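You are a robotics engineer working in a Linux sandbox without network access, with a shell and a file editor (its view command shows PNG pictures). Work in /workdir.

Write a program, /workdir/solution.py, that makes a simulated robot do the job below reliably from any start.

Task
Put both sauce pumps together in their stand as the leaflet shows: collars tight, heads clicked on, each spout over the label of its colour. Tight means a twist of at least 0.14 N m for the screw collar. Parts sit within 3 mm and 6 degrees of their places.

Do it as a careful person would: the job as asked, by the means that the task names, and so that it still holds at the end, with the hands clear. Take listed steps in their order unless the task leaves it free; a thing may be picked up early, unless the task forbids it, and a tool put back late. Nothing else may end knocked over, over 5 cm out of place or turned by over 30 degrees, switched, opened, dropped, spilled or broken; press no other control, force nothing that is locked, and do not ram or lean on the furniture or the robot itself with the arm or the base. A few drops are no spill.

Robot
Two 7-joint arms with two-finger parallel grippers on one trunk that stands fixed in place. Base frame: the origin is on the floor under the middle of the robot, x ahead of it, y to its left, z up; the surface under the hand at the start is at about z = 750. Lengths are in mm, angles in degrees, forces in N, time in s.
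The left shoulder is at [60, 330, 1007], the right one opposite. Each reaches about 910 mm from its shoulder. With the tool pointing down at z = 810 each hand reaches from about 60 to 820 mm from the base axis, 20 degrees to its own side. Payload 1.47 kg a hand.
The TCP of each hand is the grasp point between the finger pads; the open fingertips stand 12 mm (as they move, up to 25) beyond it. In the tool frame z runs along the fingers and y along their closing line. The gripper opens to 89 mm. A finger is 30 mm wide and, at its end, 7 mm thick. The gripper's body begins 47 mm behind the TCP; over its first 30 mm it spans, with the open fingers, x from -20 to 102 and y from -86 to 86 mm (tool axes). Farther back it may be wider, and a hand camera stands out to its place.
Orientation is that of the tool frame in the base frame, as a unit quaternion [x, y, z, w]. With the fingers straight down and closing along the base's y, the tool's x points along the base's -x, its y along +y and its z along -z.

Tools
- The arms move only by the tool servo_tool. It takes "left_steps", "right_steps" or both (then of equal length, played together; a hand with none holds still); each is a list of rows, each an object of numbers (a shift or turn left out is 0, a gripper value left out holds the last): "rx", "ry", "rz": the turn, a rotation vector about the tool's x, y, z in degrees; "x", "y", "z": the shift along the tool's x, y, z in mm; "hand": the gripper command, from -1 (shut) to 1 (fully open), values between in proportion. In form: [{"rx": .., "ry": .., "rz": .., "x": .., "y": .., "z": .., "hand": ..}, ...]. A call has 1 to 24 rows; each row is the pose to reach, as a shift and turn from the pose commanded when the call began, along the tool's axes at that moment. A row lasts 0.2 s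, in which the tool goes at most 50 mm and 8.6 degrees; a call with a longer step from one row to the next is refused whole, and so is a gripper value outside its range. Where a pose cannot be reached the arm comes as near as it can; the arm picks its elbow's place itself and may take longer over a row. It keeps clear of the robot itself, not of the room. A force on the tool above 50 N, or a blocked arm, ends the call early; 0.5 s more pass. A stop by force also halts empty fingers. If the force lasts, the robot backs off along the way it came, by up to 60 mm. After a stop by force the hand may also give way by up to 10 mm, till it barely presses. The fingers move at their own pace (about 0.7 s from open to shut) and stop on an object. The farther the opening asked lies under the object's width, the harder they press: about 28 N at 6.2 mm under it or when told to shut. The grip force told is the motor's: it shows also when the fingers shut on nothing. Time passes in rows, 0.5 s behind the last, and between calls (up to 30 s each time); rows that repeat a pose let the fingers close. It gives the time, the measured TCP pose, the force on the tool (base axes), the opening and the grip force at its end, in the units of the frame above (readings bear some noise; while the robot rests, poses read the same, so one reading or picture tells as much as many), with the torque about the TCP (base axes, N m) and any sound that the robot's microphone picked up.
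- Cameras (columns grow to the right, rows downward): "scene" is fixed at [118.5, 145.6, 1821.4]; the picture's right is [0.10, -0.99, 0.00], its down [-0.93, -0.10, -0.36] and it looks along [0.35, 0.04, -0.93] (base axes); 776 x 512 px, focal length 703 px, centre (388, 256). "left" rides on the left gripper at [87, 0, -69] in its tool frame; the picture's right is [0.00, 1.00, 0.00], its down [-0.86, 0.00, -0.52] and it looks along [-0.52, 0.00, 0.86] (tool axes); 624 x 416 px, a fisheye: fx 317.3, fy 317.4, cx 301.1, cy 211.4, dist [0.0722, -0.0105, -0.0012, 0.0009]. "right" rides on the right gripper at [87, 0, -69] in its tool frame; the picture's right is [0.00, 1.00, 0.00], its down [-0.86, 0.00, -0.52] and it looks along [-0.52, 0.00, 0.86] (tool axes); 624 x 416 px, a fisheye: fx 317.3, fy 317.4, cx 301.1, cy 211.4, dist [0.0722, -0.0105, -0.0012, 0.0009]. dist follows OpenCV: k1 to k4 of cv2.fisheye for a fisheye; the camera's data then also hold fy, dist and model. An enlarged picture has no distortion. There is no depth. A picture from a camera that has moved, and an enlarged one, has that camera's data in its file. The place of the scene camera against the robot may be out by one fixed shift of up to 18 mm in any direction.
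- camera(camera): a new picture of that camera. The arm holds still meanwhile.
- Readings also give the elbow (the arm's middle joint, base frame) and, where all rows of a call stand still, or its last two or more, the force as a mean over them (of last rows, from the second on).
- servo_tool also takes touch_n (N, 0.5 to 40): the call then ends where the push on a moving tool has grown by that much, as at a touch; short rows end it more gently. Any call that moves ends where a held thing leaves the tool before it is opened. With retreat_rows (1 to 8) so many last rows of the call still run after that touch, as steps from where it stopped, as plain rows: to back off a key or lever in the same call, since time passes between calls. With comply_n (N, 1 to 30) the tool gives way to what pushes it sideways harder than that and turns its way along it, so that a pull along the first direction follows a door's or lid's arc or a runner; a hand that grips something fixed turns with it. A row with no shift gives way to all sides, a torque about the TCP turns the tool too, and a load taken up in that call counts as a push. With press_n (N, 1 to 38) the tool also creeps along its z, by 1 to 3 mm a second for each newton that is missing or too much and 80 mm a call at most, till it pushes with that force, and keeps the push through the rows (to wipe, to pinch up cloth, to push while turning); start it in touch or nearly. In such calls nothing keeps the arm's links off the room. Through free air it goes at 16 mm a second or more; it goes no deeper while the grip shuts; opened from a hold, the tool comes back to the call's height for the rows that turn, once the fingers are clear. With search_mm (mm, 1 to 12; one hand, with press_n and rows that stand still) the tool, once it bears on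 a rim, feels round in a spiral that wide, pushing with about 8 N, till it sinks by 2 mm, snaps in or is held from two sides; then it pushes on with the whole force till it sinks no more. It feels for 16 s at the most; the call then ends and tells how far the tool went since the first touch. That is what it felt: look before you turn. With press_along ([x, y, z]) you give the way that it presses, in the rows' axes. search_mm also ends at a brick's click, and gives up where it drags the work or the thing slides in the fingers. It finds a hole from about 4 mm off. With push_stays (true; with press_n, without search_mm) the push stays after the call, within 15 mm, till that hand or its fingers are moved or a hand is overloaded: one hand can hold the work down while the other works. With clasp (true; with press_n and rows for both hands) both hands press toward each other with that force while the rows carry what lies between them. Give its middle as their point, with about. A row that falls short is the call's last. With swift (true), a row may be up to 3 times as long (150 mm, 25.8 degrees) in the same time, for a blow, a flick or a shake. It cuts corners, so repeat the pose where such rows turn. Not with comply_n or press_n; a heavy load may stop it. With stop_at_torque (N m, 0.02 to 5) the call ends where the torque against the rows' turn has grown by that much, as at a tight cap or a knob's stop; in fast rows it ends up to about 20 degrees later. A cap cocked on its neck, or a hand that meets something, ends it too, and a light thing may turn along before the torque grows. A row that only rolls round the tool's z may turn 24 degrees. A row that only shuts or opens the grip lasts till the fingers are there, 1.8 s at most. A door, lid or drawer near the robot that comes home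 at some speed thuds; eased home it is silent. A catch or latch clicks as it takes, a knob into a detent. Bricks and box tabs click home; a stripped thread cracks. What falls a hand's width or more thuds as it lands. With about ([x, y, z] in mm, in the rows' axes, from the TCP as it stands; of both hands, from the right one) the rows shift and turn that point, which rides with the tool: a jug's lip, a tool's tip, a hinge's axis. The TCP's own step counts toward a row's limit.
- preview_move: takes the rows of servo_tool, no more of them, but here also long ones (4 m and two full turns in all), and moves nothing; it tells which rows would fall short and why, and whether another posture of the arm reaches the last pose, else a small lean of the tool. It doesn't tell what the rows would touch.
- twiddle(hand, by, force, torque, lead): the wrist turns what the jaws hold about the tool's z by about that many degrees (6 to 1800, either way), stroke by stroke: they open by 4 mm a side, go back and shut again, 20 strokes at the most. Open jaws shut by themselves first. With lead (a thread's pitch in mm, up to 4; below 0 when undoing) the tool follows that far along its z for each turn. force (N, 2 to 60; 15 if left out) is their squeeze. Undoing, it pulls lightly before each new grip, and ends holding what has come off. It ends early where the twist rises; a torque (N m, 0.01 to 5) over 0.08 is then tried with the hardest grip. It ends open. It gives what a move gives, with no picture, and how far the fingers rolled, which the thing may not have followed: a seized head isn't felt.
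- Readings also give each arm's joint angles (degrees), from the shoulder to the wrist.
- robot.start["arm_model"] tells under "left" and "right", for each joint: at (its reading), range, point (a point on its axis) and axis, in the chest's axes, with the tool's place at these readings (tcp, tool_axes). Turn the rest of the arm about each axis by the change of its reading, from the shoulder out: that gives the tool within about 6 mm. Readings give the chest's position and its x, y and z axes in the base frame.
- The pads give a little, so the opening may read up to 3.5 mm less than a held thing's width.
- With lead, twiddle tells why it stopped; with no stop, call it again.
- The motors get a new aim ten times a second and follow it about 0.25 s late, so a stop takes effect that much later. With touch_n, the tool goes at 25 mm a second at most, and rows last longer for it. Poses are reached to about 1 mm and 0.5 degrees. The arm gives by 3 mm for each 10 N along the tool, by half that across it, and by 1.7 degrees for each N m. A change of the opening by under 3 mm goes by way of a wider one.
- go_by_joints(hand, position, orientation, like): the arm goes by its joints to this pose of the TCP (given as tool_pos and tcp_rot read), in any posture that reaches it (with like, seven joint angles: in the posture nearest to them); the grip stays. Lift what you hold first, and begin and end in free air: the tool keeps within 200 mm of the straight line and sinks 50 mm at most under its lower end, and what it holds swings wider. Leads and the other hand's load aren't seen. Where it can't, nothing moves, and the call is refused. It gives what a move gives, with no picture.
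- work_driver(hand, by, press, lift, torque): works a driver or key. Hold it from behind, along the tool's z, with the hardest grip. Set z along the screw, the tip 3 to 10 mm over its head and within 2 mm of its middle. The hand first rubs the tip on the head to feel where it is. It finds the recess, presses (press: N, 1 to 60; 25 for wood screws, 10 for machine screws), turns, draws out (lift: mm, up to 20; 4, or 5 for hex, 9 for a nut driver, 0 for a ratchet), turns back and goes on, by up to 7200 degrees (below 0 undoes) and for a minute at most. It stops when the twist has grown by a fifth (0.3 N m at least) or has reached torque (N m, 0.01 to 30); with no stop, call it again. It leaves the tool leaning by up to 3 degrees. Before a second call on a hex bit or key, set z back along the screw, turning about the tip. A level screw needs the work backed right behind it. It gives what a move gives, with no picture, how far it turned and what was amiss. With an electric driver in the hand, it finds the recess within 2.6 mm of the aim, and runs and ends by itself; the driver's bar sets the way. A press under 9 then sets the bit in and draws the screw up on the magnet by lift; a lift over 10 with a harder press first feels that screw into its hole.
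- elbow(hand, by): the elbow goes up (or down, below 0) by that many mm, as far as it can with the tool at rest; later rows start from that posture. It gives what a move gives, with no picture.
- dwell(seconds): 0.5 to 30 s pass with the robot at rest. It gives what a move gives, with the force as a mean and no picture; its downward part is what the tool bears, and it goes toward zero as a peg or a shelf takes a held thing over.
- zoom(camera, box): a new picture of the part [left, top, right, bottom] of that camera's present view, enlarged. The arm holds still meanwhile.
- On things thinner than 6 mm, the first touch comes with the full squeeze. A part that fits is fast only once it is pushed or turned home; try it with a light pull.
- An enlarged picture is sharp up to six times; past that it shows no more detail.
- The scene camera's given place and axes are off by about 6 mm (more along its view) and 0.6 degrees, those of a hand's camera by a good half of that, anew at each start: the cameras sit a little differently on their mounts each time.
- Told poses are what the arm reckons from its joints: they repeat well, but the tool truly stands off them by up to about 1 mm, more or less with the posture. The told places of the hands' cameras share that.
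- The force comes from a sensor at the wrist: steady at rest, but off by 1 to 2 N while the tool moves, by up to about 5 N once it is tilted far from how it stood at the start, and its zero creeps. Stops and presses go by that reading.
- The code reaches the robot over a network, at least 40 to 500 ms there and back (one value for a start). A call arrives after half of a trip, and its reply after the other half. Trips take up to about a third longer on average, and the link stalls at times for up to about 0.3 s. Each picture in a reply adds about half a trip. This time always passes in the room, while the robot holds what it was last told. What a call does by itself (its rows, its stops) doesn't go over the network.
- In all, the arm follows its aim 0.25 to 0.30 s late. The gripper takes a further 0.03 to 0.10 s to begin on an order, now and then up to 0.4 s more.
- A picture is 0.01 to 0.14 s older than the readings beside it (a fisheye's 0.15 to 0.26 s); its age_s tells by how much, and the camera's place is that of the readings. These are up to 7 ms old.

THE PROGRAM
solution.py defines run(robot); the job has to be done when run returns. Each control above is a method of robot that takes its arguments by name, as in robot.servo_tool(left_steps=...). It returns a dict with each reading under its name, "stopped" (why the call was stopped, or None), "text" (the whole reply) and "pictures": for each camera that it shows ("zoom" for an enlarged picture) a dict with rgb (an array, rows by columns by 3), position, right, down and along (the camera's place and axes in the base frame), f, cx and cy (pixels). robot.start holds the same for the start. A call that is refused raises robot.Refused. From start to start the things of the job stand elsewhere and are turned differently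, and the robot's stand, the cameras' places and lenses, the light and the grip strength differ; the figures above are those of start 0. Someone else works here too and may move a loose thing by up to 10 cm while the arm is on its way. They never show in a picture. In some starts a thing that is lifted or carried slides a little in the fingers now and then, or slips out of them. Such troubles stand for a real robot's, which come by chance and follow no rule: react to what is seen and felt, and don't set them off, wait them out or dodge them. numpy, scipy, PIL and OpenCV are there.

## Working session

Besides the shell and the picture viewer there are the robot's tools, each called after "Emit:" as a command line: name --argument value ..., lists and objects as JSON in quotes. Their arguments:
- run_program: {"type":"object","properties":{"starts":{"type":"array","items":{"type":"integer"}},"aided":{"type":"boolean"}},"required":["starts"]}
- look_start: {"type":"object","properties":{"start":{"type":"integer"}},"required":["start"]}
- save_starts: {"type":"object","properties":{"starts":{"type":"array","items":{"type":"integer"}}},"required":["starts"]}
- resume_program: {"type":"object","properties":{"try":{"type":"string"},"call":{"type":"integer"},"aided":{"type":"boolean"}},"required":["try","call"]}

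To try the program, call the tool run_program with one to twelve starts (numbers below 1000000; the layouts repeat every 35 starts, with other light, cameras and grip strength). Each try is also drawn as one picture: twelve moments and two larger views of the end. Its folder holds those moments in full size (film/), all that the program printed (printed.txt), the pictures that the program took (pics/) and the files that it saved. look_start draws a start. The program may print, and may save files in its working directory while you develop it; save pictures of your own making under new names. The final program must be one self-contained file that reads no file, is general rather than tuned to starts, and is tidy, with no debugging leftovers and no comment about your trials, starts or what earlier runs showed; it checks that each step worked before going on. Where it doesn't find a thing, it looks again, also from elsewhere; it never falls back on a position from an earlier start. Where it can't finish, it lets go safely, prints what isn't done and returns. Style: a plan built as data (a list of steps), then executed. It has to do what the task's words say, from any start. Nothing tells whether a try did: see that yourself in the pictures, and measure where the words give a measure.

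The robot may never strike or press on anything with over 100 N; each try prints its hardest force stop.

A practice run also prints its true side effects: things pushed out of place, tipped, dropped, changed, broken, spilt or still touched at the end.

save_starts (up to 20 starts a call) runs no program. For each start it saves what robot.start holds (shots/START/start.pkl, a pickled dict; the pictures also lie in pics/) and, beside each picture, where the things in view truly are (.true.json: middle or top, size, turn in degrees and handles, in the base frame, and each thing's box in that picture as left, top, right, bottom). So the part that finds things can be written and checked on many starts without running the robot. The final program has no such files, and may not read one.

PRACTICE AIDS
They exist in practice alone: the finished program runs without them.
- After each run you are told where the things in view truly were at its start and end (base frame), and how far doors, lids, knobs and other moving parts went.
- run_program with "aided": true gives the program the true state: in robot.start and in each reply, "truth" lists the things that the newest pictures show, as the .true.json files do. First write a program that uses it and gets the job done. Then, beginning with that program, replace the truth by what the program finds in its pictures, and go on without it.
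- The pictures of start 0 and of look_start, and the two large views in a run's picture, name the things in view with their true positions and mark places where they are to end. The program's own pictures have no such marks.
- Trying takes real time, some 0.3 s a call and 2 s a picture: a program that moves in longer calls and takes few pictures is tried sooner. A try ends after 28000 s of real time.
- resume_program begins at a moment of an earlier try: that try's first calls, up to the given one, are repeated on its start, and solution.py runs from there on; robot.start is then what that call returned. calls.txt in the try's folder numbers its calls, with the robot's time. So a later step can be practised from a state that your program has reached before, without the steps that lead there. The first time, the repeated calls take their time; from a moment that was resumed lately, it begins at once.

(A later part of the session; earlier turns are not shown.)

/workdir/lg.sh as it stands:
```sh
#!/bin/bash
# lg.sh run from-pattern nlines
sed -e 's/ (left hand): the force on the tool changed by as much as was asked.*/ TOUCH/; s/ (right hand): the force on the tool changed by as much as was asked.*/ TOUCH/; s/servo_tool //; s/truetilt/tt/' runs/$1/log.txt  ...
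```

```bash
cd /workdir && sed -n 20,42p runs/022_start80/log.txt | cut -c1-190 | tr -s ' '; echo; sed -n 368,392p runs/022_start88/log.txt | cut -c1-190 | tr -s ' '; echo; ./lg.sh 022_start84 "== find" 10; grep -A14 -m1 "no spring" runs/022_start84/log.txt | cut -c1-190 | tr -s ' '; ./lg.sh 022_start93 "== find" 10; grep -A6 -m1 "no spring" runs/022_start93/log.txt | cut -c1-190 | tr -s ' '
```

```text
 195 #95 . servo_tool [733. 144.9 831.9] F [-1.1 0.7 2.9] gap 52.0 []
 195 #95 let_go foot [734.5 145.2 757. ]
 199 #99 fit8 v26 jar b=2.52 d=[ 0.1 -0.2 -0.2] r=[ 0.2 0. -0.1] tilt 0.2 err [-0.4 -0. -1.2] truetilt 0
 199 #99 install jar red misfit [-0.1 -0.5 -1.2 0. -0.2 0. ]
 199 #99 == fit the jar of the green pump
 199 #99 pick jar [800.1 589.1 799.9] t6 cost 11.6 left tilt 32 yaw -0 tip [-2.5 44.8 75.7] w2.5
 207 #104 fit9 v27 jar b=2.60 d=[ 0.1 0.6 -1.6] r=[-0.5 0.7 -0.3] tilt 6.9 err [-0.8 -0.3 -0.7] truetilt 7
 210 #105 . servo_tool [767.8 558.3 890.7] F [0.2 0.2 0.6] gap 24.7 []
 212 #107 fit10 v28 jar b=2.49 d=[ 0.1 -0. -0.6] r=[-0.1 0.2 0. ] tilt 7.0 err [-0.6 -0.3 -1.2] truetilt 7
 215 #109 . servo_tool [777.5 556.3 875.5] F [0. 0.1 0.1] gap 16.9 ['stopped in row 8 : TOUCH']
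 215 #109 !! While trying to fit the jar of the green pump: the fingers did not get round the jar.
 218 #111 look_round [800.4 589.7 797.8]
 234 #128 scene2 5 views: rh:2.6 gh:2.6 lid:2.5 lid:2.4 bal:2.3 bal:2.3 bar:2.2 bar:2.1 col:2.1 plu:2.1 col:2.1(t16) spr:1.8 spr:1.7 plu:2.3 jar:2.4(t6) missing {}
 234 #128 pick jar [800.7 590.8 798.3] t6 cost 10.7 left tilt 31 yaw 178 tip [-2.5 44.8 75.7] w2.5
 243 #132 fit11 v34 jar b=2.73 d=[ 1.1 -0.3 0.2] r=[-0.2 0. -0.1] tilt 6.6 err [ 0.8 -0.5 -0.5] truetilt 7
 247 #133 . servo_tool [767.7 558.7 890.7] F [0.3 0.5 0.1] gap 24.7 []
 248 #135 fit12 v35 jar b=2.36 d=[ 0.9 0.1 -0.2] r=[ 0.2 -0.5 0.4] tilt 6.4 err [ 1.7 -0.4 -0.7] truetilt 7
 252 #137 . servo_tool [788.2 553.2 855.2] F [0.1 0.5 0.4] gap 16.9 []
 254 #139 weigh [-0.4 0. -0.9] 1.0 gap 2.9
 255 #140 gap 2.9 sq 25.5
 255 #140 set_down [685.4 628.3 750. ] tilt 0
 274 #147 fit13 v36 held jar b=2.63 d=[-0. 0.2 0.8] r=[-0. 0.1 0.2] tilt 0.4 err [ 1. 1.2 -0.3] truetilt 1
 276 #148 . servo_tool [718.6 597.7 853.4] F [ 0.4 -0.1 -1.2] gap 2.9 []

 1431 #730 . servo_tool [500.1 277.8 895.6] F [-0.7 -0.5 0.8] gap 51.2 []
 1484 #732 . twiddle [499.4 278.7 892. ] F [-0.8 -0.5 0.9] gap 55.2 ['fingers rolled: 720.0', 'strokes: 6']
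 1521 #733 . twiddle [499.7 278.1 890. ] F [-0.5 -0.8 0.5] gap 55.2 ['fingers rolled: 363.0', 'strokes: 5', 'stopped: the twist at the wrist rose to the torque asked for']
 1526 #737 fit136 v146 barrel b=2.40 d=[-1.1 -1.4 0.1] r=[-0. 0. -0.] tilt 0.3 err [-0.1 0.4 0.8] truetilt 0
 1526 #737 fit137 v146 collar b=1.39 d=[ 0.1 1.1 -0.1] r=[ 0. -0. -0.] tilt 0.9 err [0.1 1.1 1.8] truetilt 0
 1526 #737 == fit the head of the red pump
 1526 #737 pick red head [ 515. -135.5 770.1] t1 cost 6.2 right tilt 1 yaw 64 tip [-10.6 2.8 11. ] w32.9
 1544 #743 fit138 v147 red head b=3.11 d=[-0.5 -0.3 0.2] r=[-0.3 -0.6 0.2] tilt 0.7 err [-0.5 1.1 0.3] truetilt 0
 1548 #744 . servo_tool [ 505.2 -168.9 833.1] F [ 0.3 0.2 -0.2] gap 54.7 []
 1549 #746 fit139 v148 red head b=2.89 d=[ 0.2 -0.2 0.2] r=[-0.4 -0.3 0.1] tilt 0.3 err [-0.3 0.9 0.4] truetilt 0
 1554 #748 . servo_tool [ 506. -169.1 803.8] F [ 0.4 -0.2 0.1] gap 46.8 ['stopped in row 10 : TOUCH']
 1554 #748 !! While trying to fit the head of the red pump: the fingers did not get round the red head.
 1557 #750 look_round [ 514.7 -136.1 770.4]
 1584 #767 scene7 5 views: gh:2.4 rh:2.6 missing {}
 1584 #767 pick red head [ 515. -135.7 769.9] t1 cost 8.2 left tilt 1 yaw 79 tip [41. 0. 12.] w8.0
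 1603 #773 fit140 v154 red head b=3.23 d=[-0.1 -0.8 0.5] r=[-0.3 0.5 -0.2] tilt 0.2 err [-0.2 0.5 0.5] truetilt 0
 1607 #774 . servo_tool [ 517.7 -118.5 834.7] F [-0.4 -1. 0.5] gap 30.0 []
 1608 #776 fit141 v155 red head b=3.17 d=[0.1 0.1 0.5] r=[-0.1 0.1 0. ] tilt 0.2 err [-0.1 0.6 1. ] truetilt 0
 1613 #778 . servo_tool [ 518.6 -119.1 794.8] F [-0.8 -0.5 0.9] gap 22.0 []
 1615 #780 weigh [ 0.2 0.1 -0.2] 0.3 gap 8.4
 1617 #781 gap 8.4 sq 27.7
 1617 #781 set_down [530.9 496.6 758. ] tilt 0
 1628 #787 fit142 v156 held red head b=2.50 d=[-0.4 -0.1 -0.1] r=[ 0.1 0.2 -0.4] tilt 0.4 err [-0.8 -0. 0.6] truetilt 1
 1630 #788 . servo_tool [511.1 531.1 802.3] F [-0.9 -0.7 1. ] gap 8.4 []
 1633 #789 . servo_tool [510.7 532.2 794.8] F [-0.4 -1.1 1.3] gap 8.4 ['stopped in row 8 : TOUCH']

 0 #0 == find the stand and the parts
 60 #34 scene0 10 views: gh:2.4 rh:2.3 bar:2.1 plu:1.9 jar:1.9 lid:1.9 col:2.1(t21) plu:1.8 spr:1.7 lid:1.8(t10) bal:1.4 spr:1.3 missing {'stand': 1, 'jar': 1, 'barrel': 1, 'ball': 1, 'collar': 1
 170 #65 fit0 v19 closer spring b=1.33>3.49 at [682.4 -94.3 788.3] tilt 0 err [-0.6 -1.3 -0.7] tt 0
 186 #71 fit1 v21 closer spring b=1.27>2.99 at [631. -87.7 791.3] tilt 1 err [-1. -0.7 2.3] tt 0
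 207 #77 fit2 v23 closer barrel b=1.22>1.80 at [604.5 88.8 786.5] tilt 61 err [-0.5 -0.2 1.5] tt 61
 207 #77 scene1 18 views: rh:2.6 gh:2.4 bar:2.2 bal:2.1 jar:2.0 col:1.9 lid:1.9 jar:2.1(t11) bal:1.8 col:2.0(t21) plu:1.8 plu:1.7 lid:1.9(t12) spr:3.5 spr:3.0 bar:1.8(t61) missing {}
 207 #77 == fit the jar of the red pump
 207 #77 pick jar [465.2 596.3 801.8] t0 cost 0.5 left tilt 0 yaw 2 tip [ 0. 0. 54.] w52.0
 227 #81 fit3 v24 jar b=3.13 d=[-0.7 0.4 -0.4] r=[-0.1 -0. -0. ] tilt 0.1 err [-1.6 -0.3 -0.6] tt 0
 232 #84 fit4 v25 jar b=2.88 d=[-0.1 -0.1 -0.2] r=[-0. 0.1 0. ] tilt 0.0 err [-1.6 -0.4 -0.8] tt 0
 240 #88 weigh [ 0. 0.4 -0.6] 0.7 gap 52.1
 818 #424 !! While trying to fit the spring of the green pump: no spring is in sight that can be taken.
 944 #481 fit79 v95 closer spring b=0.94>1.06 at [626.5 273.8 876.9] tilt 26 err [11.5 -7.2 70.9] truetilt 1
 961 #487 fit80 v97 closer spring b=0.92>0.86 at [ 424.6 -141.2 751.4] tilt 67 err [-190.4 -422.2 -54.6] truetilt 1
 980 #493 fit81 v99 closer spring b=0.89>1.27 at [834.3 87.8 789.1] tilt 45 err [ 219.3 -193.2 -16.9] truetilt 1
 980 #493 scene2 15 views: rh:2.5 gh:2.3 col:1.7 col:2.0(t22) plu:1.8 plu:1.7 spr:1.3(t45) missing {}
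 980 #493 pick spring [834.3 87.8 789.1] t45 cost 11.9 left tilt 30 yaw -50 tip [-11.7 -0. 53. ] w18.6
 1003 #498 fit82 v100 spring b=0.41 d=[-2. 2.2 -0.8] r=[ 1.2 -1.7 2.1] tilt 45.7 err [ 217.4 -191. -17.8] truetilt 1
 1003 #498 !! While trying to fit the spring of the green pump: the spring is not where it was thought to be.
 1007 #500 look_round [834.3 87.8 789.1]
 1076 #525 fit83 v107 closer spring b=5.49>1.55 at [565.5 196.8 821.4] tilt 27 err [-49.5 -84.2 15.4] truetilt 1
 1091 #531 fit84 v109 closer spring b=1.38>1.34 at [630.2 224.6 799.6] tilt 79 err [ 15.2 -56.4 -6.4] truetilt 1
 1110 #537 fit85 v111 closer spring b=0.98>1.59 at [581.5 13.2 774. ] tilt 23 err [ -33.5 -267.8 -32. ] truetilt 1
 1130 #544 fit86 v113 closer spring b=0.97>0.82 at [ 662.7 -117.5 776.6] tilt 26 err [ 47.7 -398.5 -29.4] truetilt 1
 1146 #552 fit87 v115 closer spring b=0.93>1.94 at [831.9 93. 785.1] tilt 11 err [ 216.9 -188. -20.9] truetilt 1
 1146 #552 scene3 5 views: rh:2.5 gh:2.3 col:2.0(t22) plu:1.8 plu:1.7 col:1.8 missing {'spring': 1}
 0 #0 == find the stand and the parts
 54 #34 scene0 10 views: bal:2.7 rh:2.4 jar:2.4 jar:2.0 lid:2.2(t7) col:1.9 bar:1.7 bal:1.7 plu:1.6 missing {'stand': 1, 'lid': 1, 'barrel': 1, 'spring': 2, 'plunger': 1, 'collar': 1, 'green head
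 159 #66 fit0 v19 closer spring b=1.55>2.09 at [678.9 32.2 781.6] tilt 1 err [-1.1 -0.8 -7.4] tt 0
 173 #72 fit1 v21 closer spring b=1.38>4.62 at [784.8 130.3 782.2] tilt 0 err [-1.2 0.3 1.2] tt 0
 173 #72 scene1 18 views: jar:2.5 bal:2.4 rh:2.3 lid:2.3 gh:2.3 jar:2.0 bar:1.9 col:1.8 plu:1.8 bal:1.8 col:1.8 bar:1.7 lid:1.9(t8) plu:1.6 spr:2.1 spr:4.6 missing {}
 173 #72 == fit the jar of the red pump
 173 #72 pick jar [516.9 246.2 794. ] t0 cost 0.4 left tilt 0 yaw 48 tip [ 0. -0. 54.] w52.0
 182 #77 fit2 v22 jar b=3.04 d=[-0.6 -0.2 -0.9] r=[-0.1 0.1 0. ] tilt 0.1 err [-1.7 -0. -0.9] tt 0
 187 #80 fit3 v23 jar b=2.99 d=[-0.1 -0.1 -0. ] r=[-0.1 0.1 -0. ] tilt 0.1 err [-1.8 -0.1 -0.9] tt 0
 194 #84 weigh [-0.1 0. -1. ] 1.0 gap 51.9
 196 #85 gap 51.9 sq 27.4
 656 #381 !! While trying to fit the spring of the green pump: no spring is in sight that can be taken.
 761 #439 fit75 v88 closer red head b=2.12>2.49 at [643.4 85.5 763.2] tilt 1 err [-0.6 -0.5 1.2] truetilt 0
 807 #450 fit76 v90 closer spring b=1.05>4.43 at [602.8 109.7 759.3] tilt 90 err [-0.2 1.7 0.3] truetilt 90
 807 #450 scene2 15 views: gh:2.3 col:1.7 plu:1.9 col:1.7 plu:1.7 rh:2.5 spr:4.4(t90) missing {}
 807 #450 pick spring [602.8 109.7 759.3] t90 cost 24.3 left tilt 45 yaw 59 tip [ 4.9 0. 18.6] w18.6
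 818 #456 fit77 v91 spring b=4.19 d=[ 0.3 0.5 -0.1] r=[-0.6 0.4 -0.1] tilt 89.6 err [0. 2.2 0.2] truetilt 90
 823 #457 . servo_tool [573.4 61.3 811. ] F [ 0.6 -0.9 0.4] gap 41.3 []
```

```bash
cd /workdir && sed -n 22,48p runs/022_start101/log.txt | cut -c1-170 | tr -s ' '; echo; grep -B24 -m1 "no spring" runs/022_start84/log.txt | cut -c1-170 | tr -s ' '; echo;  grep -B22 -m1 "no spring" runs/022_start93/log.txt | cut -c1-170 | tr -s ' '
```

```text
 229 #103 let_go foot [722.5 186.1 757.1]
 233 #107 fit9 v27 jar b=2.66 d=[ 0.2 -0.5 -0.5] r=[ 0.1 -0.2 -0.1] tilt 0.1 err [-0.3 -0.4 -1.3] truetilt 0
 233 #107 install jar red misfit [ 0.4 0.2 -1.3 0.1 0. -0.3]
 233 #107 == fit the jar of the green pump
 233 #107 pick jar [783.9 422.1 797.2] t175 cost 19.7 left tilt 40 yaw 156 tip [ 0. -25.6 66.4] w52.0
 244 #113 fit10 v28 jar b=2.81 d=[ 1. -0.3 1.1] r=[-0.4 0.5 -0. ] tilt 174.7 err [ 2.8 -0.3 0.3] truetilt 5
 249 #114 . servo_tool [724.6 451.6 825.3] F [ 0.3 -2.1 0.2] gap 73.9 []
 250 #116 fit11 v29 jar b=2.86 d=[ 0.7 -0.4 0.2] r=[ 0.2 0.5 -0. ] tilt 174.2 err [ 3.6 -0.6 0.5] truetilt 5
 255 #118 . servo_tool [747.9 439.3 795.2] F [ 0.1 -1.9 0.1] gap 65.9 []
 257 #120 weigh [-0.1 0.5 -0.9] 1.0 gap 51.8
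 259 #121 gap 51.8 sq 27.7
 259 #121 set_down [676.5 499. 804. ] tilt 90
 271 #127 fit12 v30 held jar b=2.64 d=[ 0.3 -0.4 0.5] r=[ 0.8 -0. -0.4] tilt 91.0 err [ 1.3 -0.4 -1.8] truetilt 89
 273 #128 . servo_tool [677. 449. 852.6] F [ 2.4 -2.7 0.2] gap 51.8 []
 276 #129 . servo_tool [676.3 449.7 842.8] F [ 1.9 -2.6 1.1] gap 51.8 ['stopped in row 10 : TOUCH']
 276 #129 let_go foot [676.8 499.4 801.9]
 280 #133 fit13 v31 jar b=3.16 d=[-0.1 -0.4 0. ] r=[ 0.5 -0. 0.1] tilt 90.5 err [ 0.7 -0.1 -2.1] truetilt 90
 280 #133 pick jar [676.7 454.9 801.9] t90 cost 9.6 left tilt 45 yaw 90 tip [ 0. 8.5 57.5] w52.0
 291 #139 fit14 v32 jar b=1.75 d=[-0.5 1.2 0.3] r=[-0.8 0.6 -0.1] tilt 89.7 err [ 0.2 1.1 -1.8] truetilt 90
 296 #140 . servo_tool [677. 398.4 837.7] F [-2. 2.7 -2.5] gap 73.9 []
 297 #142 fit15 v33 jar b=2.20 d=[-0.1 0.1 0.1] r=[-0.1 0.2 0.2] tilt 89.7 err [ 0.1 1.1 -1.7] truetilt 90
 301 #144 . servo_tool [676.1 427.4 809.4] F [-2.1 2.7 -2.5] gap 65.9 []
 304 #146 weigh [-0.3 0.1 -1. ] 1.0 gap 52.5
 305 #147 gap 52.5 sq 28.1
 305 #147 set_down [676.5 455. 758. ] tilt 0
 313 #152 fit16 v34 held jar b=2.51 d=[ 0.3 -0.6 0.2] r=[-0.6 -0.3 0.2] tilt 0.4 err [ 1.7 -2.2 1.1] truetilt 179
 315 #153 . servo_tool [672.8 462.4 839.3] F [ 1.4 -2.6 0.1] gap 51.8 []

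 760 #388 . servo_tool [ 686.2 -108.2 826.6] F [-1.5 -0.8 0.2] gap 32.5 []
 763 #390 weigh [-0.2 -0.1 0.1] 0.2 gap 18.5
 764 #391 gap 18.5 sq 27.3
 764 #391 insert spring red [615.1 280.1 774.9]
 771 #396 fit73 v75 held spring b=2.26 d=[-0.5 0.1 -0.1] r=[-0.1 1. -0. ] tilt 1.3 err [-0.4 0.3 -1. ] truetilt 1
 771 #396 fit74 v75 barrel b=3.44 d=[ 0.5 0.1 -0.1] r=[ 0. -0. -0.4] tilt 0.2 err [-0.4 0.3 -0.2] truetilt 0
 776 #398 . servo_tool [604.7 269.2 950.2] F [-1.1 -1.4 0.6] gap 18.5 []
 778 #400 fit75 v76 held spring b=2.33 d=[ 2.7 3.3 -2.6] r=[-1.7 1.9 0. ] tilt 2.4 err [ 2.5 3.5 -2.9] truetilt 1
 778 #400 fit76 v76 barrel b=3.01 d=[ 0. 0. -0.1] r=[-0. -0. -0.2] tilt 0.1 err [-0.4 0.3 -0.3] truetilt 0
 784 #402 . servo_tool [600.2 264.8 940.2] F [-1.2 -0.6 1.1] gap 18.5 ['stopped in row 8 : TOUCH']
 786 #404 . servo_tool [600.3 265.5 940.3] F [-1.4 -1.2 0.6] gap 18.5 ['stopped in row 6 : TOUCH']
 789 #406 . servo_tool [600.6 264.3 940.2] F [-1.4 -1. 1.2] gap 18.5 ['stopped in row 6 : TOUCH']
 792 #408 . servo_tool [601.4 263.5 940.4] F [-1.3 -1.1 0.8] gap 18.5 ['stopped in row 6 : TOUCH']
 795 #410 . servo_tool [598.9 266.5 940.4] F [-1.5 -1. 0.9] gap 18.5 ['stopped in row 6 : TOUCH']
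 800 #412 . servo_tool [602.1 267. 903. ] F [-1.1 -0.5 0.7] gap 18.5 []
 800 #412 let_go foot [617.9 281.5 832. ]
 803 #414 bore_is_blue red
 813 #419 fit77 v77 barrel b=2.90 d=[-1.4 -0.1 0. ] r=[-0. 0. 0.2] tilt 0.1 err [-0.8 -0.7 -0.3] truetilt 0
 813 #419 blue False
 813 #419 install spring red misfit [ 0. 0. 0. -0. 0. 0.]
 813 #419 == fit the spring of the green pump
 813 #419 bore_is_blue green
 818 #424 fit78 v78 barrel b=2.68 d=[-1.3 0.9 -0. ] r=[-0. 0. -0.] tilt 0.6 err [-0.5 -0.6 -0.4] truetilt 0
 818 #424 blue True
 818 #424 !! While trying to fit the spring of the green pump: no spring is in sight that can be taken.

 604 #347 fit68 v68 spring b=2.14 d=[ 0.2 -0. 2.9] r=[0.7 2.7 0. ] tilt 7.6 err [-2.5 1.5 5.4] truetilt 0
 609 #349 . servo_tool [784.7 130.9 827. ] F [0.4 0.2 0. ] gap 32.8 []
 611 #351 weigh [-0.3 -0.4 -0.4] 0.6 gap 18.7
 612 #352 gap 18.7 sq 27.9
 612 #352 insert spring green [665.2 188.8 775. ]
 619 #356 fit69 v69 held spring b=1.58 d=[-0.9 -2.8 -0.7] r=[-0.9 0.5 0. ] tilt 1.1 err [0.3 0. 4.3] truetilt 8
 619 #356 fit70 v69 held spring b=2.25 d=[-0.1 0.1 0.1] r=[0.1 0.2 0.1] tilt 23.6 err [ 3.2 11.2 6.3] truetilt 8
 619 #356 fit71 v69 barrel b=3.22 d=[ 0.1 0.6 -0. ] r=[0. 0. 0.1] tilt 0.8 err [-1.2 -1.1 -0. ] truetilt 0
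 624 #358 . servo_tool [668.3 200.1 949.1] F [ 0.6 0.1 -0.8] gap 18.7 []
 625 #360 fit72 v70 held spring b=2.29 d=[-0.3 -0.3 0.2] r=[0.3 0.2 0. ] tilt 0.4 err [ 2.9 12.6 0.7] truetilt 31
 625 #360 fit73 v70 barrel b=2.60 d=[-0. -0. -0.] r=[0. 0. 0.] tilt 0.7 err [-1.2 -1.1 -0.1] truetilt 0
 630 #362 . servo_tool [668.4 202.1 919.3] F [ 0.4 -0.1 -1.3] gap 18.3 ['stopped in row 12 : TOUCH']
 632 #364 . servo_tool [668.3 198.9 912. ] F [-0.1 -0.7 -0.4] gap 18.3 ['stopped in row 6 : TOUCH']
 635 #366 . servo_tool [670.2 203.2 911.8] F [ 0.4 -0.5 -0.4] gap 18.3 ['stopped in row 5 : TOUCH']
 638 #368 . servo_tool [667.6 199.4 908.7] F [ 0.6 -0.4 -0.3] gap 18.3 ['stopped in row 7 : TOUCH']
 641 #370 . servo_tool [669.9 198.4 908.4] F [ 0.2 -0.8 -0.6] gap 18.3 ['stopped in row 6 : TOUCH']
 644 #372 . servo_tool [668.3 196.5 906.7] F [ 0.1 -0.5 0.1] gap 18.3 ['stopped in row 5 : TOUCH']
 646 #374 . servo_tool [668.6 204.3 909.6] F [ 0.6 -0.4 -0.4] gap 18.3 ['stopped in row 4 : TOUCH']
 646 #374 let_go foot [665.9 192.7 841. ]
 649 #376 bore_is_blue green
 656 #381 fit74 v71 barrel b=2.89 d=[ 0.5 -0.1 -0.1] r=[-0. -0. 1.1] tilt 0.8 err [-1.7 -0.2 -0.2] truetilt 0
 656 #381 blue True
 656 #381 !! While trying to fit the spring of the green pump: no spring is in sight that can be taken.
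```

```bash
cd /workdir && grep -A14 -m1 "== fit the spring" runs/022_start84/log.txt | cut -c1-170 | tr -s ' '; echo;  grep -A27 -m1 "== fit the spring" runs/022_start93/log.txt | cut -c1-170 | tr -s ' '; grep -n "def spring_shape" -A16 src/c_shapes.py; cat showfit.py; cat src/e_fit.py
```

```text
 652 #332 == fit the spring of the red pump
 652 #332 pick spring [631. -87.7 791.3] t1 cost 2.5 left tilt 15 yaw 15 tip [-1.7 0.5 47.2] w18.6
 669 #338 fit63 v68 spring b=4.07 d=[-1.7 -0.2 0.4] r=[-0.2 4.6 -0. ] tilt 4.4 err [-2.7 -0.8 2.7] truetilt 0
 673 #339 . servo_tool [621.1 -90.7 871.1] F [-0.6 0.7 0. ] gap 40.9 []
 675 #341 fit64 v69 spring b=2.92 d=[-0.1 0.2 -0.8] r=[-0.1 0. 0. ] tilt 4.4 err [-2.8 -0.7 1.9] truetilt 0
 679 #343 . servo_tool [627.9 -87.8 831.4] F [-0.3 0.2 0.1] gap 32.9 []
 682 #345 weigh [-0.3 0.4 0. ] 0.5 gap 18.5
 683 #346 gap 18.5 sq 27.5
 683 #346 insert spring red [613. 280.9 774.9]
 689 #350 fit65 v70 held spring b=1.96 d=[-0.4 -0.1 -0. ] r=[-1.8 0.4 0. ] tilt 2.0 err [-0.5 -3.2 1.4] truetilt 4
 689 #350 fit66 v70 held spring b=2.66 d=[0. 0. 0.] r=[-0.1 -0.1 0. ] tilt 30.0 err [ 0. -12.4 -1.7] truetilt 4
 689 #350 fit67 v70 barrel b=3.06 d=[ 0.8 -0.5 -0. ] r=[-0. 0. 0.] tilt 0.2 err [-1.2 -0.4 -0.1] truetilt 0
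 694 #352 . servo_tool [614.6 262.9 951.4] F [-0.3 0.8 0.4] gap 18.5 []
 696 #354 fit68 v71 held spring b=1.88 d=[0.1 0.4 0.3] r=[-0.3 -0.1 -0. ] tilt 0.1 err [ 0.3 -9.9 -6.9] truetilt 35
 696 #354 fit69 v71 barrel b=2.35 d=[ 0.1 0. -0. ] r=[-0. 0. 0.] tilt 0.2 err [-1.1 -0.4 -0.1] truetilt 0

 537 #306 == fit the spring of the red pump
 537 #306 pick spring [678.9 32.2 781.6] t1 cost 1.9 left tilt 1 yaw -105 tip [-0. 0. 47.] w18.6
 548 #312 fit60 v62 spring b=2.15 d=[0.1 1.6 0.3] r=[0.9 0.5 0. ] tilt 0.8 err [-1. -0.3 -7. ] truetilt 0
 552 #313 . servo_tool [679.7 32.1 862.7] F [ 0. 0.2 -0.3] gap 40.6 []
 553 #315 fit61 v63 spring b=2.08 d=[ 0.1 0.2 -0.6] r=[-0.3 0.1 0. ] tilt 0.4 err [-0.9 -0.1 -7.6] truetilt 0
 557 #317 . servo_tool [679.2 33.8 822. ] F [ 0. -0.3 -0.3] gap 32.4 []
 559 #319 weigh [ 0.1 -0.2 0.1] 0.2 gap 19.1
 561 #320 gap 19.1 sq 27.9
 561 #320 insert spring red [663.8 280.9 775. ]
 571 #325 fit62 v64 held spring b=2.09 d=[-0.6 -0.2 -0.1] r=[-0.7 0.6 -0. ] tilt 1.1 err [-0.5 -0.3 -7.9] truetilt 0
 571 #325 fit63 v64 barrel b=2.88 d=[-0.1 -1.6 0. ] r=[-0. 0. 0.] tilt 0.8 err [-0.6 -0.9 0.1] truetilt 0
 575 #327 . servo_tool [664.4 278.7 953.3] F [ 0.6 -0.1 -0.2] gap 19.1 []
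 576 #329 fit64 v65 held spring b=2.46 d=[-0.3 0.2 0.1] r=[0.3 0.1 0. ] tilt 0.5 err [-0.9 -0.2 -7.5] truetilt 2
 576 #329 fit65 v65 barrel b=2.69 d=[-0.1 -0. 0. ] r=[-0. 0. 0.] tilt 0.8 err [-0.7 -0.9 0.1] truetilt 0
 582 #331 . servo_tool [664.4 278.8 899.6] F [ 0.3 -0.1 -0.3] gap 19.1 []
 582 #331 let_go foot [664.5 278.9 827.5]
 585 #333 bore_is_blue red
 590 #338 fit66 v66 barrel b=2.81 d=[ 0.5 0.4 -0. ] r=[-0. 0. -0.] tilt 0.8 err [-0.2 -0.5 0.1] truetilt 0
 590 #338 blue False
 590 #338 install spring red misfit [ 0. 0. 0. -0. 0. -0.]
 590 #338 == fit the spring of the green pump
 590 #338 pick spring [784.8 130.3 782.2] t0 cost 2.7 left tilt 15 yaw -15 tip [ 1.7 0.5 47.2] w18.6
 599 #344 fit67 v67 spring b=3.06 d=[-1.6 1.2 1.3] r=[1.7 5. 0. ] tilt 4.9 err [-2.8 1.5 2.5] truetilt 0
 603 #345 . servo_tool [774.7 133. 862.7] F [ 0.4 0. -0.5] gap 41.0 []
 604 #347 fit68 v68 spring b=2.14 d=[ 0.2 -0. 2.9] r=[0.7 2.7 0. ] tilt 7.6 err [-2.5 1.5 5.4] truetilt 0
 609 #349 . servo_tool [784.7 130.9 827. ] F [0.4 0.2 0. ] gap 32.8 []
 611 #351 weigh [-0.3 -0.4 -0.4] 0.6 gap 18.7
 612 #352 gap 18.7 sq 27.9
172:def spring_shape():
173-    shape = Shape().post(9.3, 0, 62, False)
174-    turns = np.arange(0, 9.5, 1 / 14)
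175-    rise = np.interp(turns, (0, 0.75, 8.75, 9.5), (0.6, 1.8, 60.2, 61.4))
176-    coil = np.column_stack([8.7 * np.cos(2 * math.pi * turns), 8.7 * np.sin(2 * math.pi * turns), rise])
177-    shape.solids = shape.solids[:0]
178-    return shape.curve(coil, np.gradient(coil, axis=0), 0.63).paint("steel", coil[::3])
179-
180-
181-def plunger_shape():
182-    shape = Shape(2.5).post(8.5, 0, 2.5, False).post(10.15, 2.5, 12).post(5, 12, 66).post(3.8, 66, 68, False)
183-    shape.ring(10.15, 2.5).ring(10.15, 7.5).ring(10.15, 12).ring(5, 66).ring(3.8, 68)
184-    return shape.paint("white", sleeve(5, 25, 40, 55), sleeve(7.8, 12), sleeve(2, 68))
185-
186-
187-def collar_shape():
188-    shape = Shape(2.5).post(18.7, 0, 14).post(18.2, 14, 16, False)
from devlib import *
ims=[]
for a in sys.argv[1:]:
    if 'start' in a: R=Run(a); continue
    if a[0]=='v': ims.append(overlay(R.view(int(a[1:])),[],f'{R.name} {a}',size=440)); continue
    f=R.fit(int(a)); r=f['result']
    ims.append(overlay(f['views'][-1],[(r.shape,r.frame,(0,255,0))],f'{R.name} fit{a} {r.kind.name} {r.belief:.2f}',crop=1.5,size=440))
sheet(ims)


# ---------------------------------------------------------------- fitting shapes to pictures

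def outline_from(shape, frame, eye, blockers, steepest=0.15):
    """The edge samples seen from the eye: their hubs, places, directions and normals."""
    hubs, ways = carry(frame, shape.edges[:, :3]), shape.edges[:, 3:6] @ frame[:3, :3].T
    across = np.cross(ways, unit(hubs - eye))
    normals = unit(across)
    places = hubs + normals * shape.edges[:, 6:]
    seen = np.linalg.norm(across, axis=1) > steepest
    solids = np.vstack([shape.solids_at(frame), blockers])
    if len(solids):
        seen &= ~hidden(places, eye, solids)
    return hubs[seen], places[seen], np.cross(unit(hubs - eye), normals)[seen], normals[seen]


def in_the_way(blockers, eye, shape, frame):
    """The solids of those other parts that may hide this shape."""
    ray = np.linspace(carry(frame, shape.middle), eye, 24)
    solids = [part.shape.solids_at(part.frame) for part in blockers
              if np.linalg.norm(ray - part.middle, axis=1).min() < shape.radius + part.shape.radius]
    return np.vstack([shape.solids[:0], *solids])


class Profiles:
    """How strongly the pictures show an edge at each distance from each of a shape's edge samples."""

    HALF = 14

    def __init__(self, shape, frame, views, blockers, reach):
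        ticks = np.arange(-self.HALF - 1, self.HALF + 2)
        rows = []
        for view in views:
            solids = np.vstack([view.own_solids, in_the_way(blockers, view.eye, shape, frame)])
            hubs, places, ways, normals = outline_from(shape, frame, view.eye, solids)
            inside = view.shows(places)
            if inside.sum() < 6:
                continue
            hubs, places, ways, normals = hubs[inside], places[inside], ways[inside], normals[inside]
            pixel = np.median(view.project(places)[1]) / view.matrix[0, 0]
            step = max(0.6 * pixel, reach / self.HALF)
            along = np.array([-1, 0, 1]) * max(1.3 * pixel, 0.5)
            grid = (places[:, None, None] + step * ticks[:, None, None] * normals[:, None, None]
                    + along[:, None] * ways[:, None, None])
            shade = view.shades(grid)
            slopes = shade[:, 2:] - shade[:, :-2]
            slope = np.linalg.norm(slopes.mean(axis=2), axis=-1)
            unevenness = np.linalg.norm(slopes[:, :, 0] - slopes[:, :, 2], axis=-1)
            clarity = slope ** 2 / (slope ** 2 + FAINT ** 2 + 0.5 * unevenness ** 2)
            rows.append((hubs, normals, np.full(len(hubs), step), np.full(len(hubs), pixel), slope, clarity))
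        if not rows:
            raise Trouble("it is out of sight")
        self.hubs, self.normals, self.step, self.pixel, slope, clarity = (np.concatenate(c) for c in zip(*rows))
        before, here, after = slope[:, :-2], slope[:, 1:-1], slope[:, 2:]
        peak = (here > before) & (here >= after)
        between = 0.5 * (after - before) / np.maximum(2 * here - before - after, 1e-6)
        strength = clarity[:, 1:-1] * peak
        best = np.argsort(-strength, axis=1)[:, :6]
        self.strength = np.take_along_axis(strength, best, axis=1)
        self.offset = np.take_along_axis(ticks[2:-2] + between * peak, best, axis=1) * self.step[:, None]

    def levers(self, anchor):
        """How far each sample goes along its normal for a shift or turn in the anchor's axes."""
        turn = anchor[:3, :3]
        return np.hstack([self.normals @ turn, np.radians(np.cross(self.hubs - anchor[:3, 3], self.normals)) @ turn])

    def agreement(self, moves, width):
        """For each sample moved by each of `moves`, how well it meets an edge."""
        miss = (self.offset[:, None] - moves[:, :, None]) / width[:, None, None]
        return (self.strength[:, None] * np.exp(-0.5 * miss ** 2)).max(axis=2)

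    def score(self):
        """The share of samples that lie on an edge, beyond what chance gives."""
        width = np.maximum(0.45, 0.7 * self.pixel)
        hit = self.agreement(np.zeros((len(width), 1)), width).mean()
        chance = self.agreement(self.step[:, None] * np.linspace(-11, 11, 12), width).mean()
        return (hit - chance) / (1 - chance)

    def best_guess(self, levers, slack):
        """Of many moves within the slack, the one that meets the most edges."""
        ticks = np.arange(-self.HALF, self.HALF + 1)
        table = self.agreement(self.step[:, None] * ticks, 1.6 * self.step)
        table[:, [0, -1]] = table.mean(axis=1, keepdims=True)
        tries = SCATTER * np.minimum(slack, 0.6 * self.HALF * self.step.min() / (np.abs(levers).max(axis=0) + 1e-9))
        index = np.clip(np.rint(levers @ tries.T / self.step[:, None]), -self.HALF, self.HALF).astype(int)
        return tries[np.take_along_axis(table, index + self.HALF, axis=1).sum(axis=0).argmax()]

    def settle(self, levers, move, so_far, slack, widths):
        """The move that lays the samples on the edges nearest to them."""
        for width in widths:
            width = np.maximum(width, 0.6 * self.pixel)[:, None]
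            weights = self.strength * np.exp(-0.5 * ((self.offset - (levers @ move)[:, None]) / width) ** 2)
            weights /= (weights.sum(axis=1, keepdims=True) + 0.2) * (0.5 + self.pixel[:, None]) ** 2 * 4
            normal = levers.T @ (levers * weights.sum(axis=1, keepdims=True)) + np.diag(slack ** -2.0)
            move = np.linalg.solve(normal, levers.T @ (weights * self.offset).sum(axis=1) - so_far / slack ** 2)
        return move


FAINT = 0.07
SCATTER = np.random.default_rng(0).normal(size=(900, 6)) * np.linspace(0, 1, 900)[:, None] ** 0.3


def fit(shape, guess, views, slack, blockers=(), reach=6.0, anchor=None):
    """The pose near the guess that the pictures show.

    `slack` is how far the guess may be out along and about the anchor's axes.
    """
    anchor = shift(*carry(guess, shape.middle)) if anchor is None else anchor
    slack, total, frame = np.asarray(slack, float), np.zeros(6), guess
    for span, widths in ((reach, (0.2, 0.17, 0.14, 0.12, 0.1)), (reach / 2, (0.3, 0.25, 0.2, 0.15, 0.12, 0.1)),
                         (2.0, (0.25, 0.2, 0.17, 0.15))):
        profiles = Profiles(shape, frame, views, blockers, span)
        levers = profiles.levers(anchor @ shift(*total[:3]))
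        move = profiles.best_guess(levers, slack) if frame is guess else np.zeros(6)
        total = total + profiles.settle(levers, move, total, slack, span * np.array(widths))
        frame = anchor @ nudge(total) @ inverse(anchor) @ guess
    return frame


COLOURS = {
    "red": lambda r, g, b: r > 1.6 * np.maximum(g, b),
    "green": lambda r, g, b: g > 1.3 * np.maximum(r, b),
    "blue": lambda r, g, b: (b > 1.35 * r) & (b > 1.1 * g),
    "white": lambda r, g, b: (g > 90) & (np.abs(r - b) < 0.16 * g),
    "black": lambda r, g, b: (g < 115) & (np.abs(r - g) < 0.25 * g + 5),
    "steel": lambda r, g, b: np.abs(r - g) < 0.25 * g + 5,
}


def colour_share(shape, frame, views, blockers=()):
    """The share of the shape's spots that show their colour."""
    right = []
    for view, (colour, spots) in itertools.product(views, shape.spots.items()):
        spots = carry(frame, spots)
        solids = np.vstack([view.own_solids, shape.solids_at(frame), in_the_way(blockers, view.eye, shape, frame)])
        spots = spots[view.shows(spots) & ~hidden(spots + 0.3 * unit(view.eye - spots), view.eye, solids)]
        if len(spots):
            right.extend(COLOURS[colour](*view.colours(spots).T))
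    return np.mean(right) if right else 0.5
```

```bash
cd /workdir && export OMP_NUM_THREADS=1 OPENBLAS_NUM_THREADS=1 && python3 showfit.py 022_start84 63 65 66 68 022_start93 60 67 68 69 70 72 022_start101 10 11
```

```text
(no output)
```

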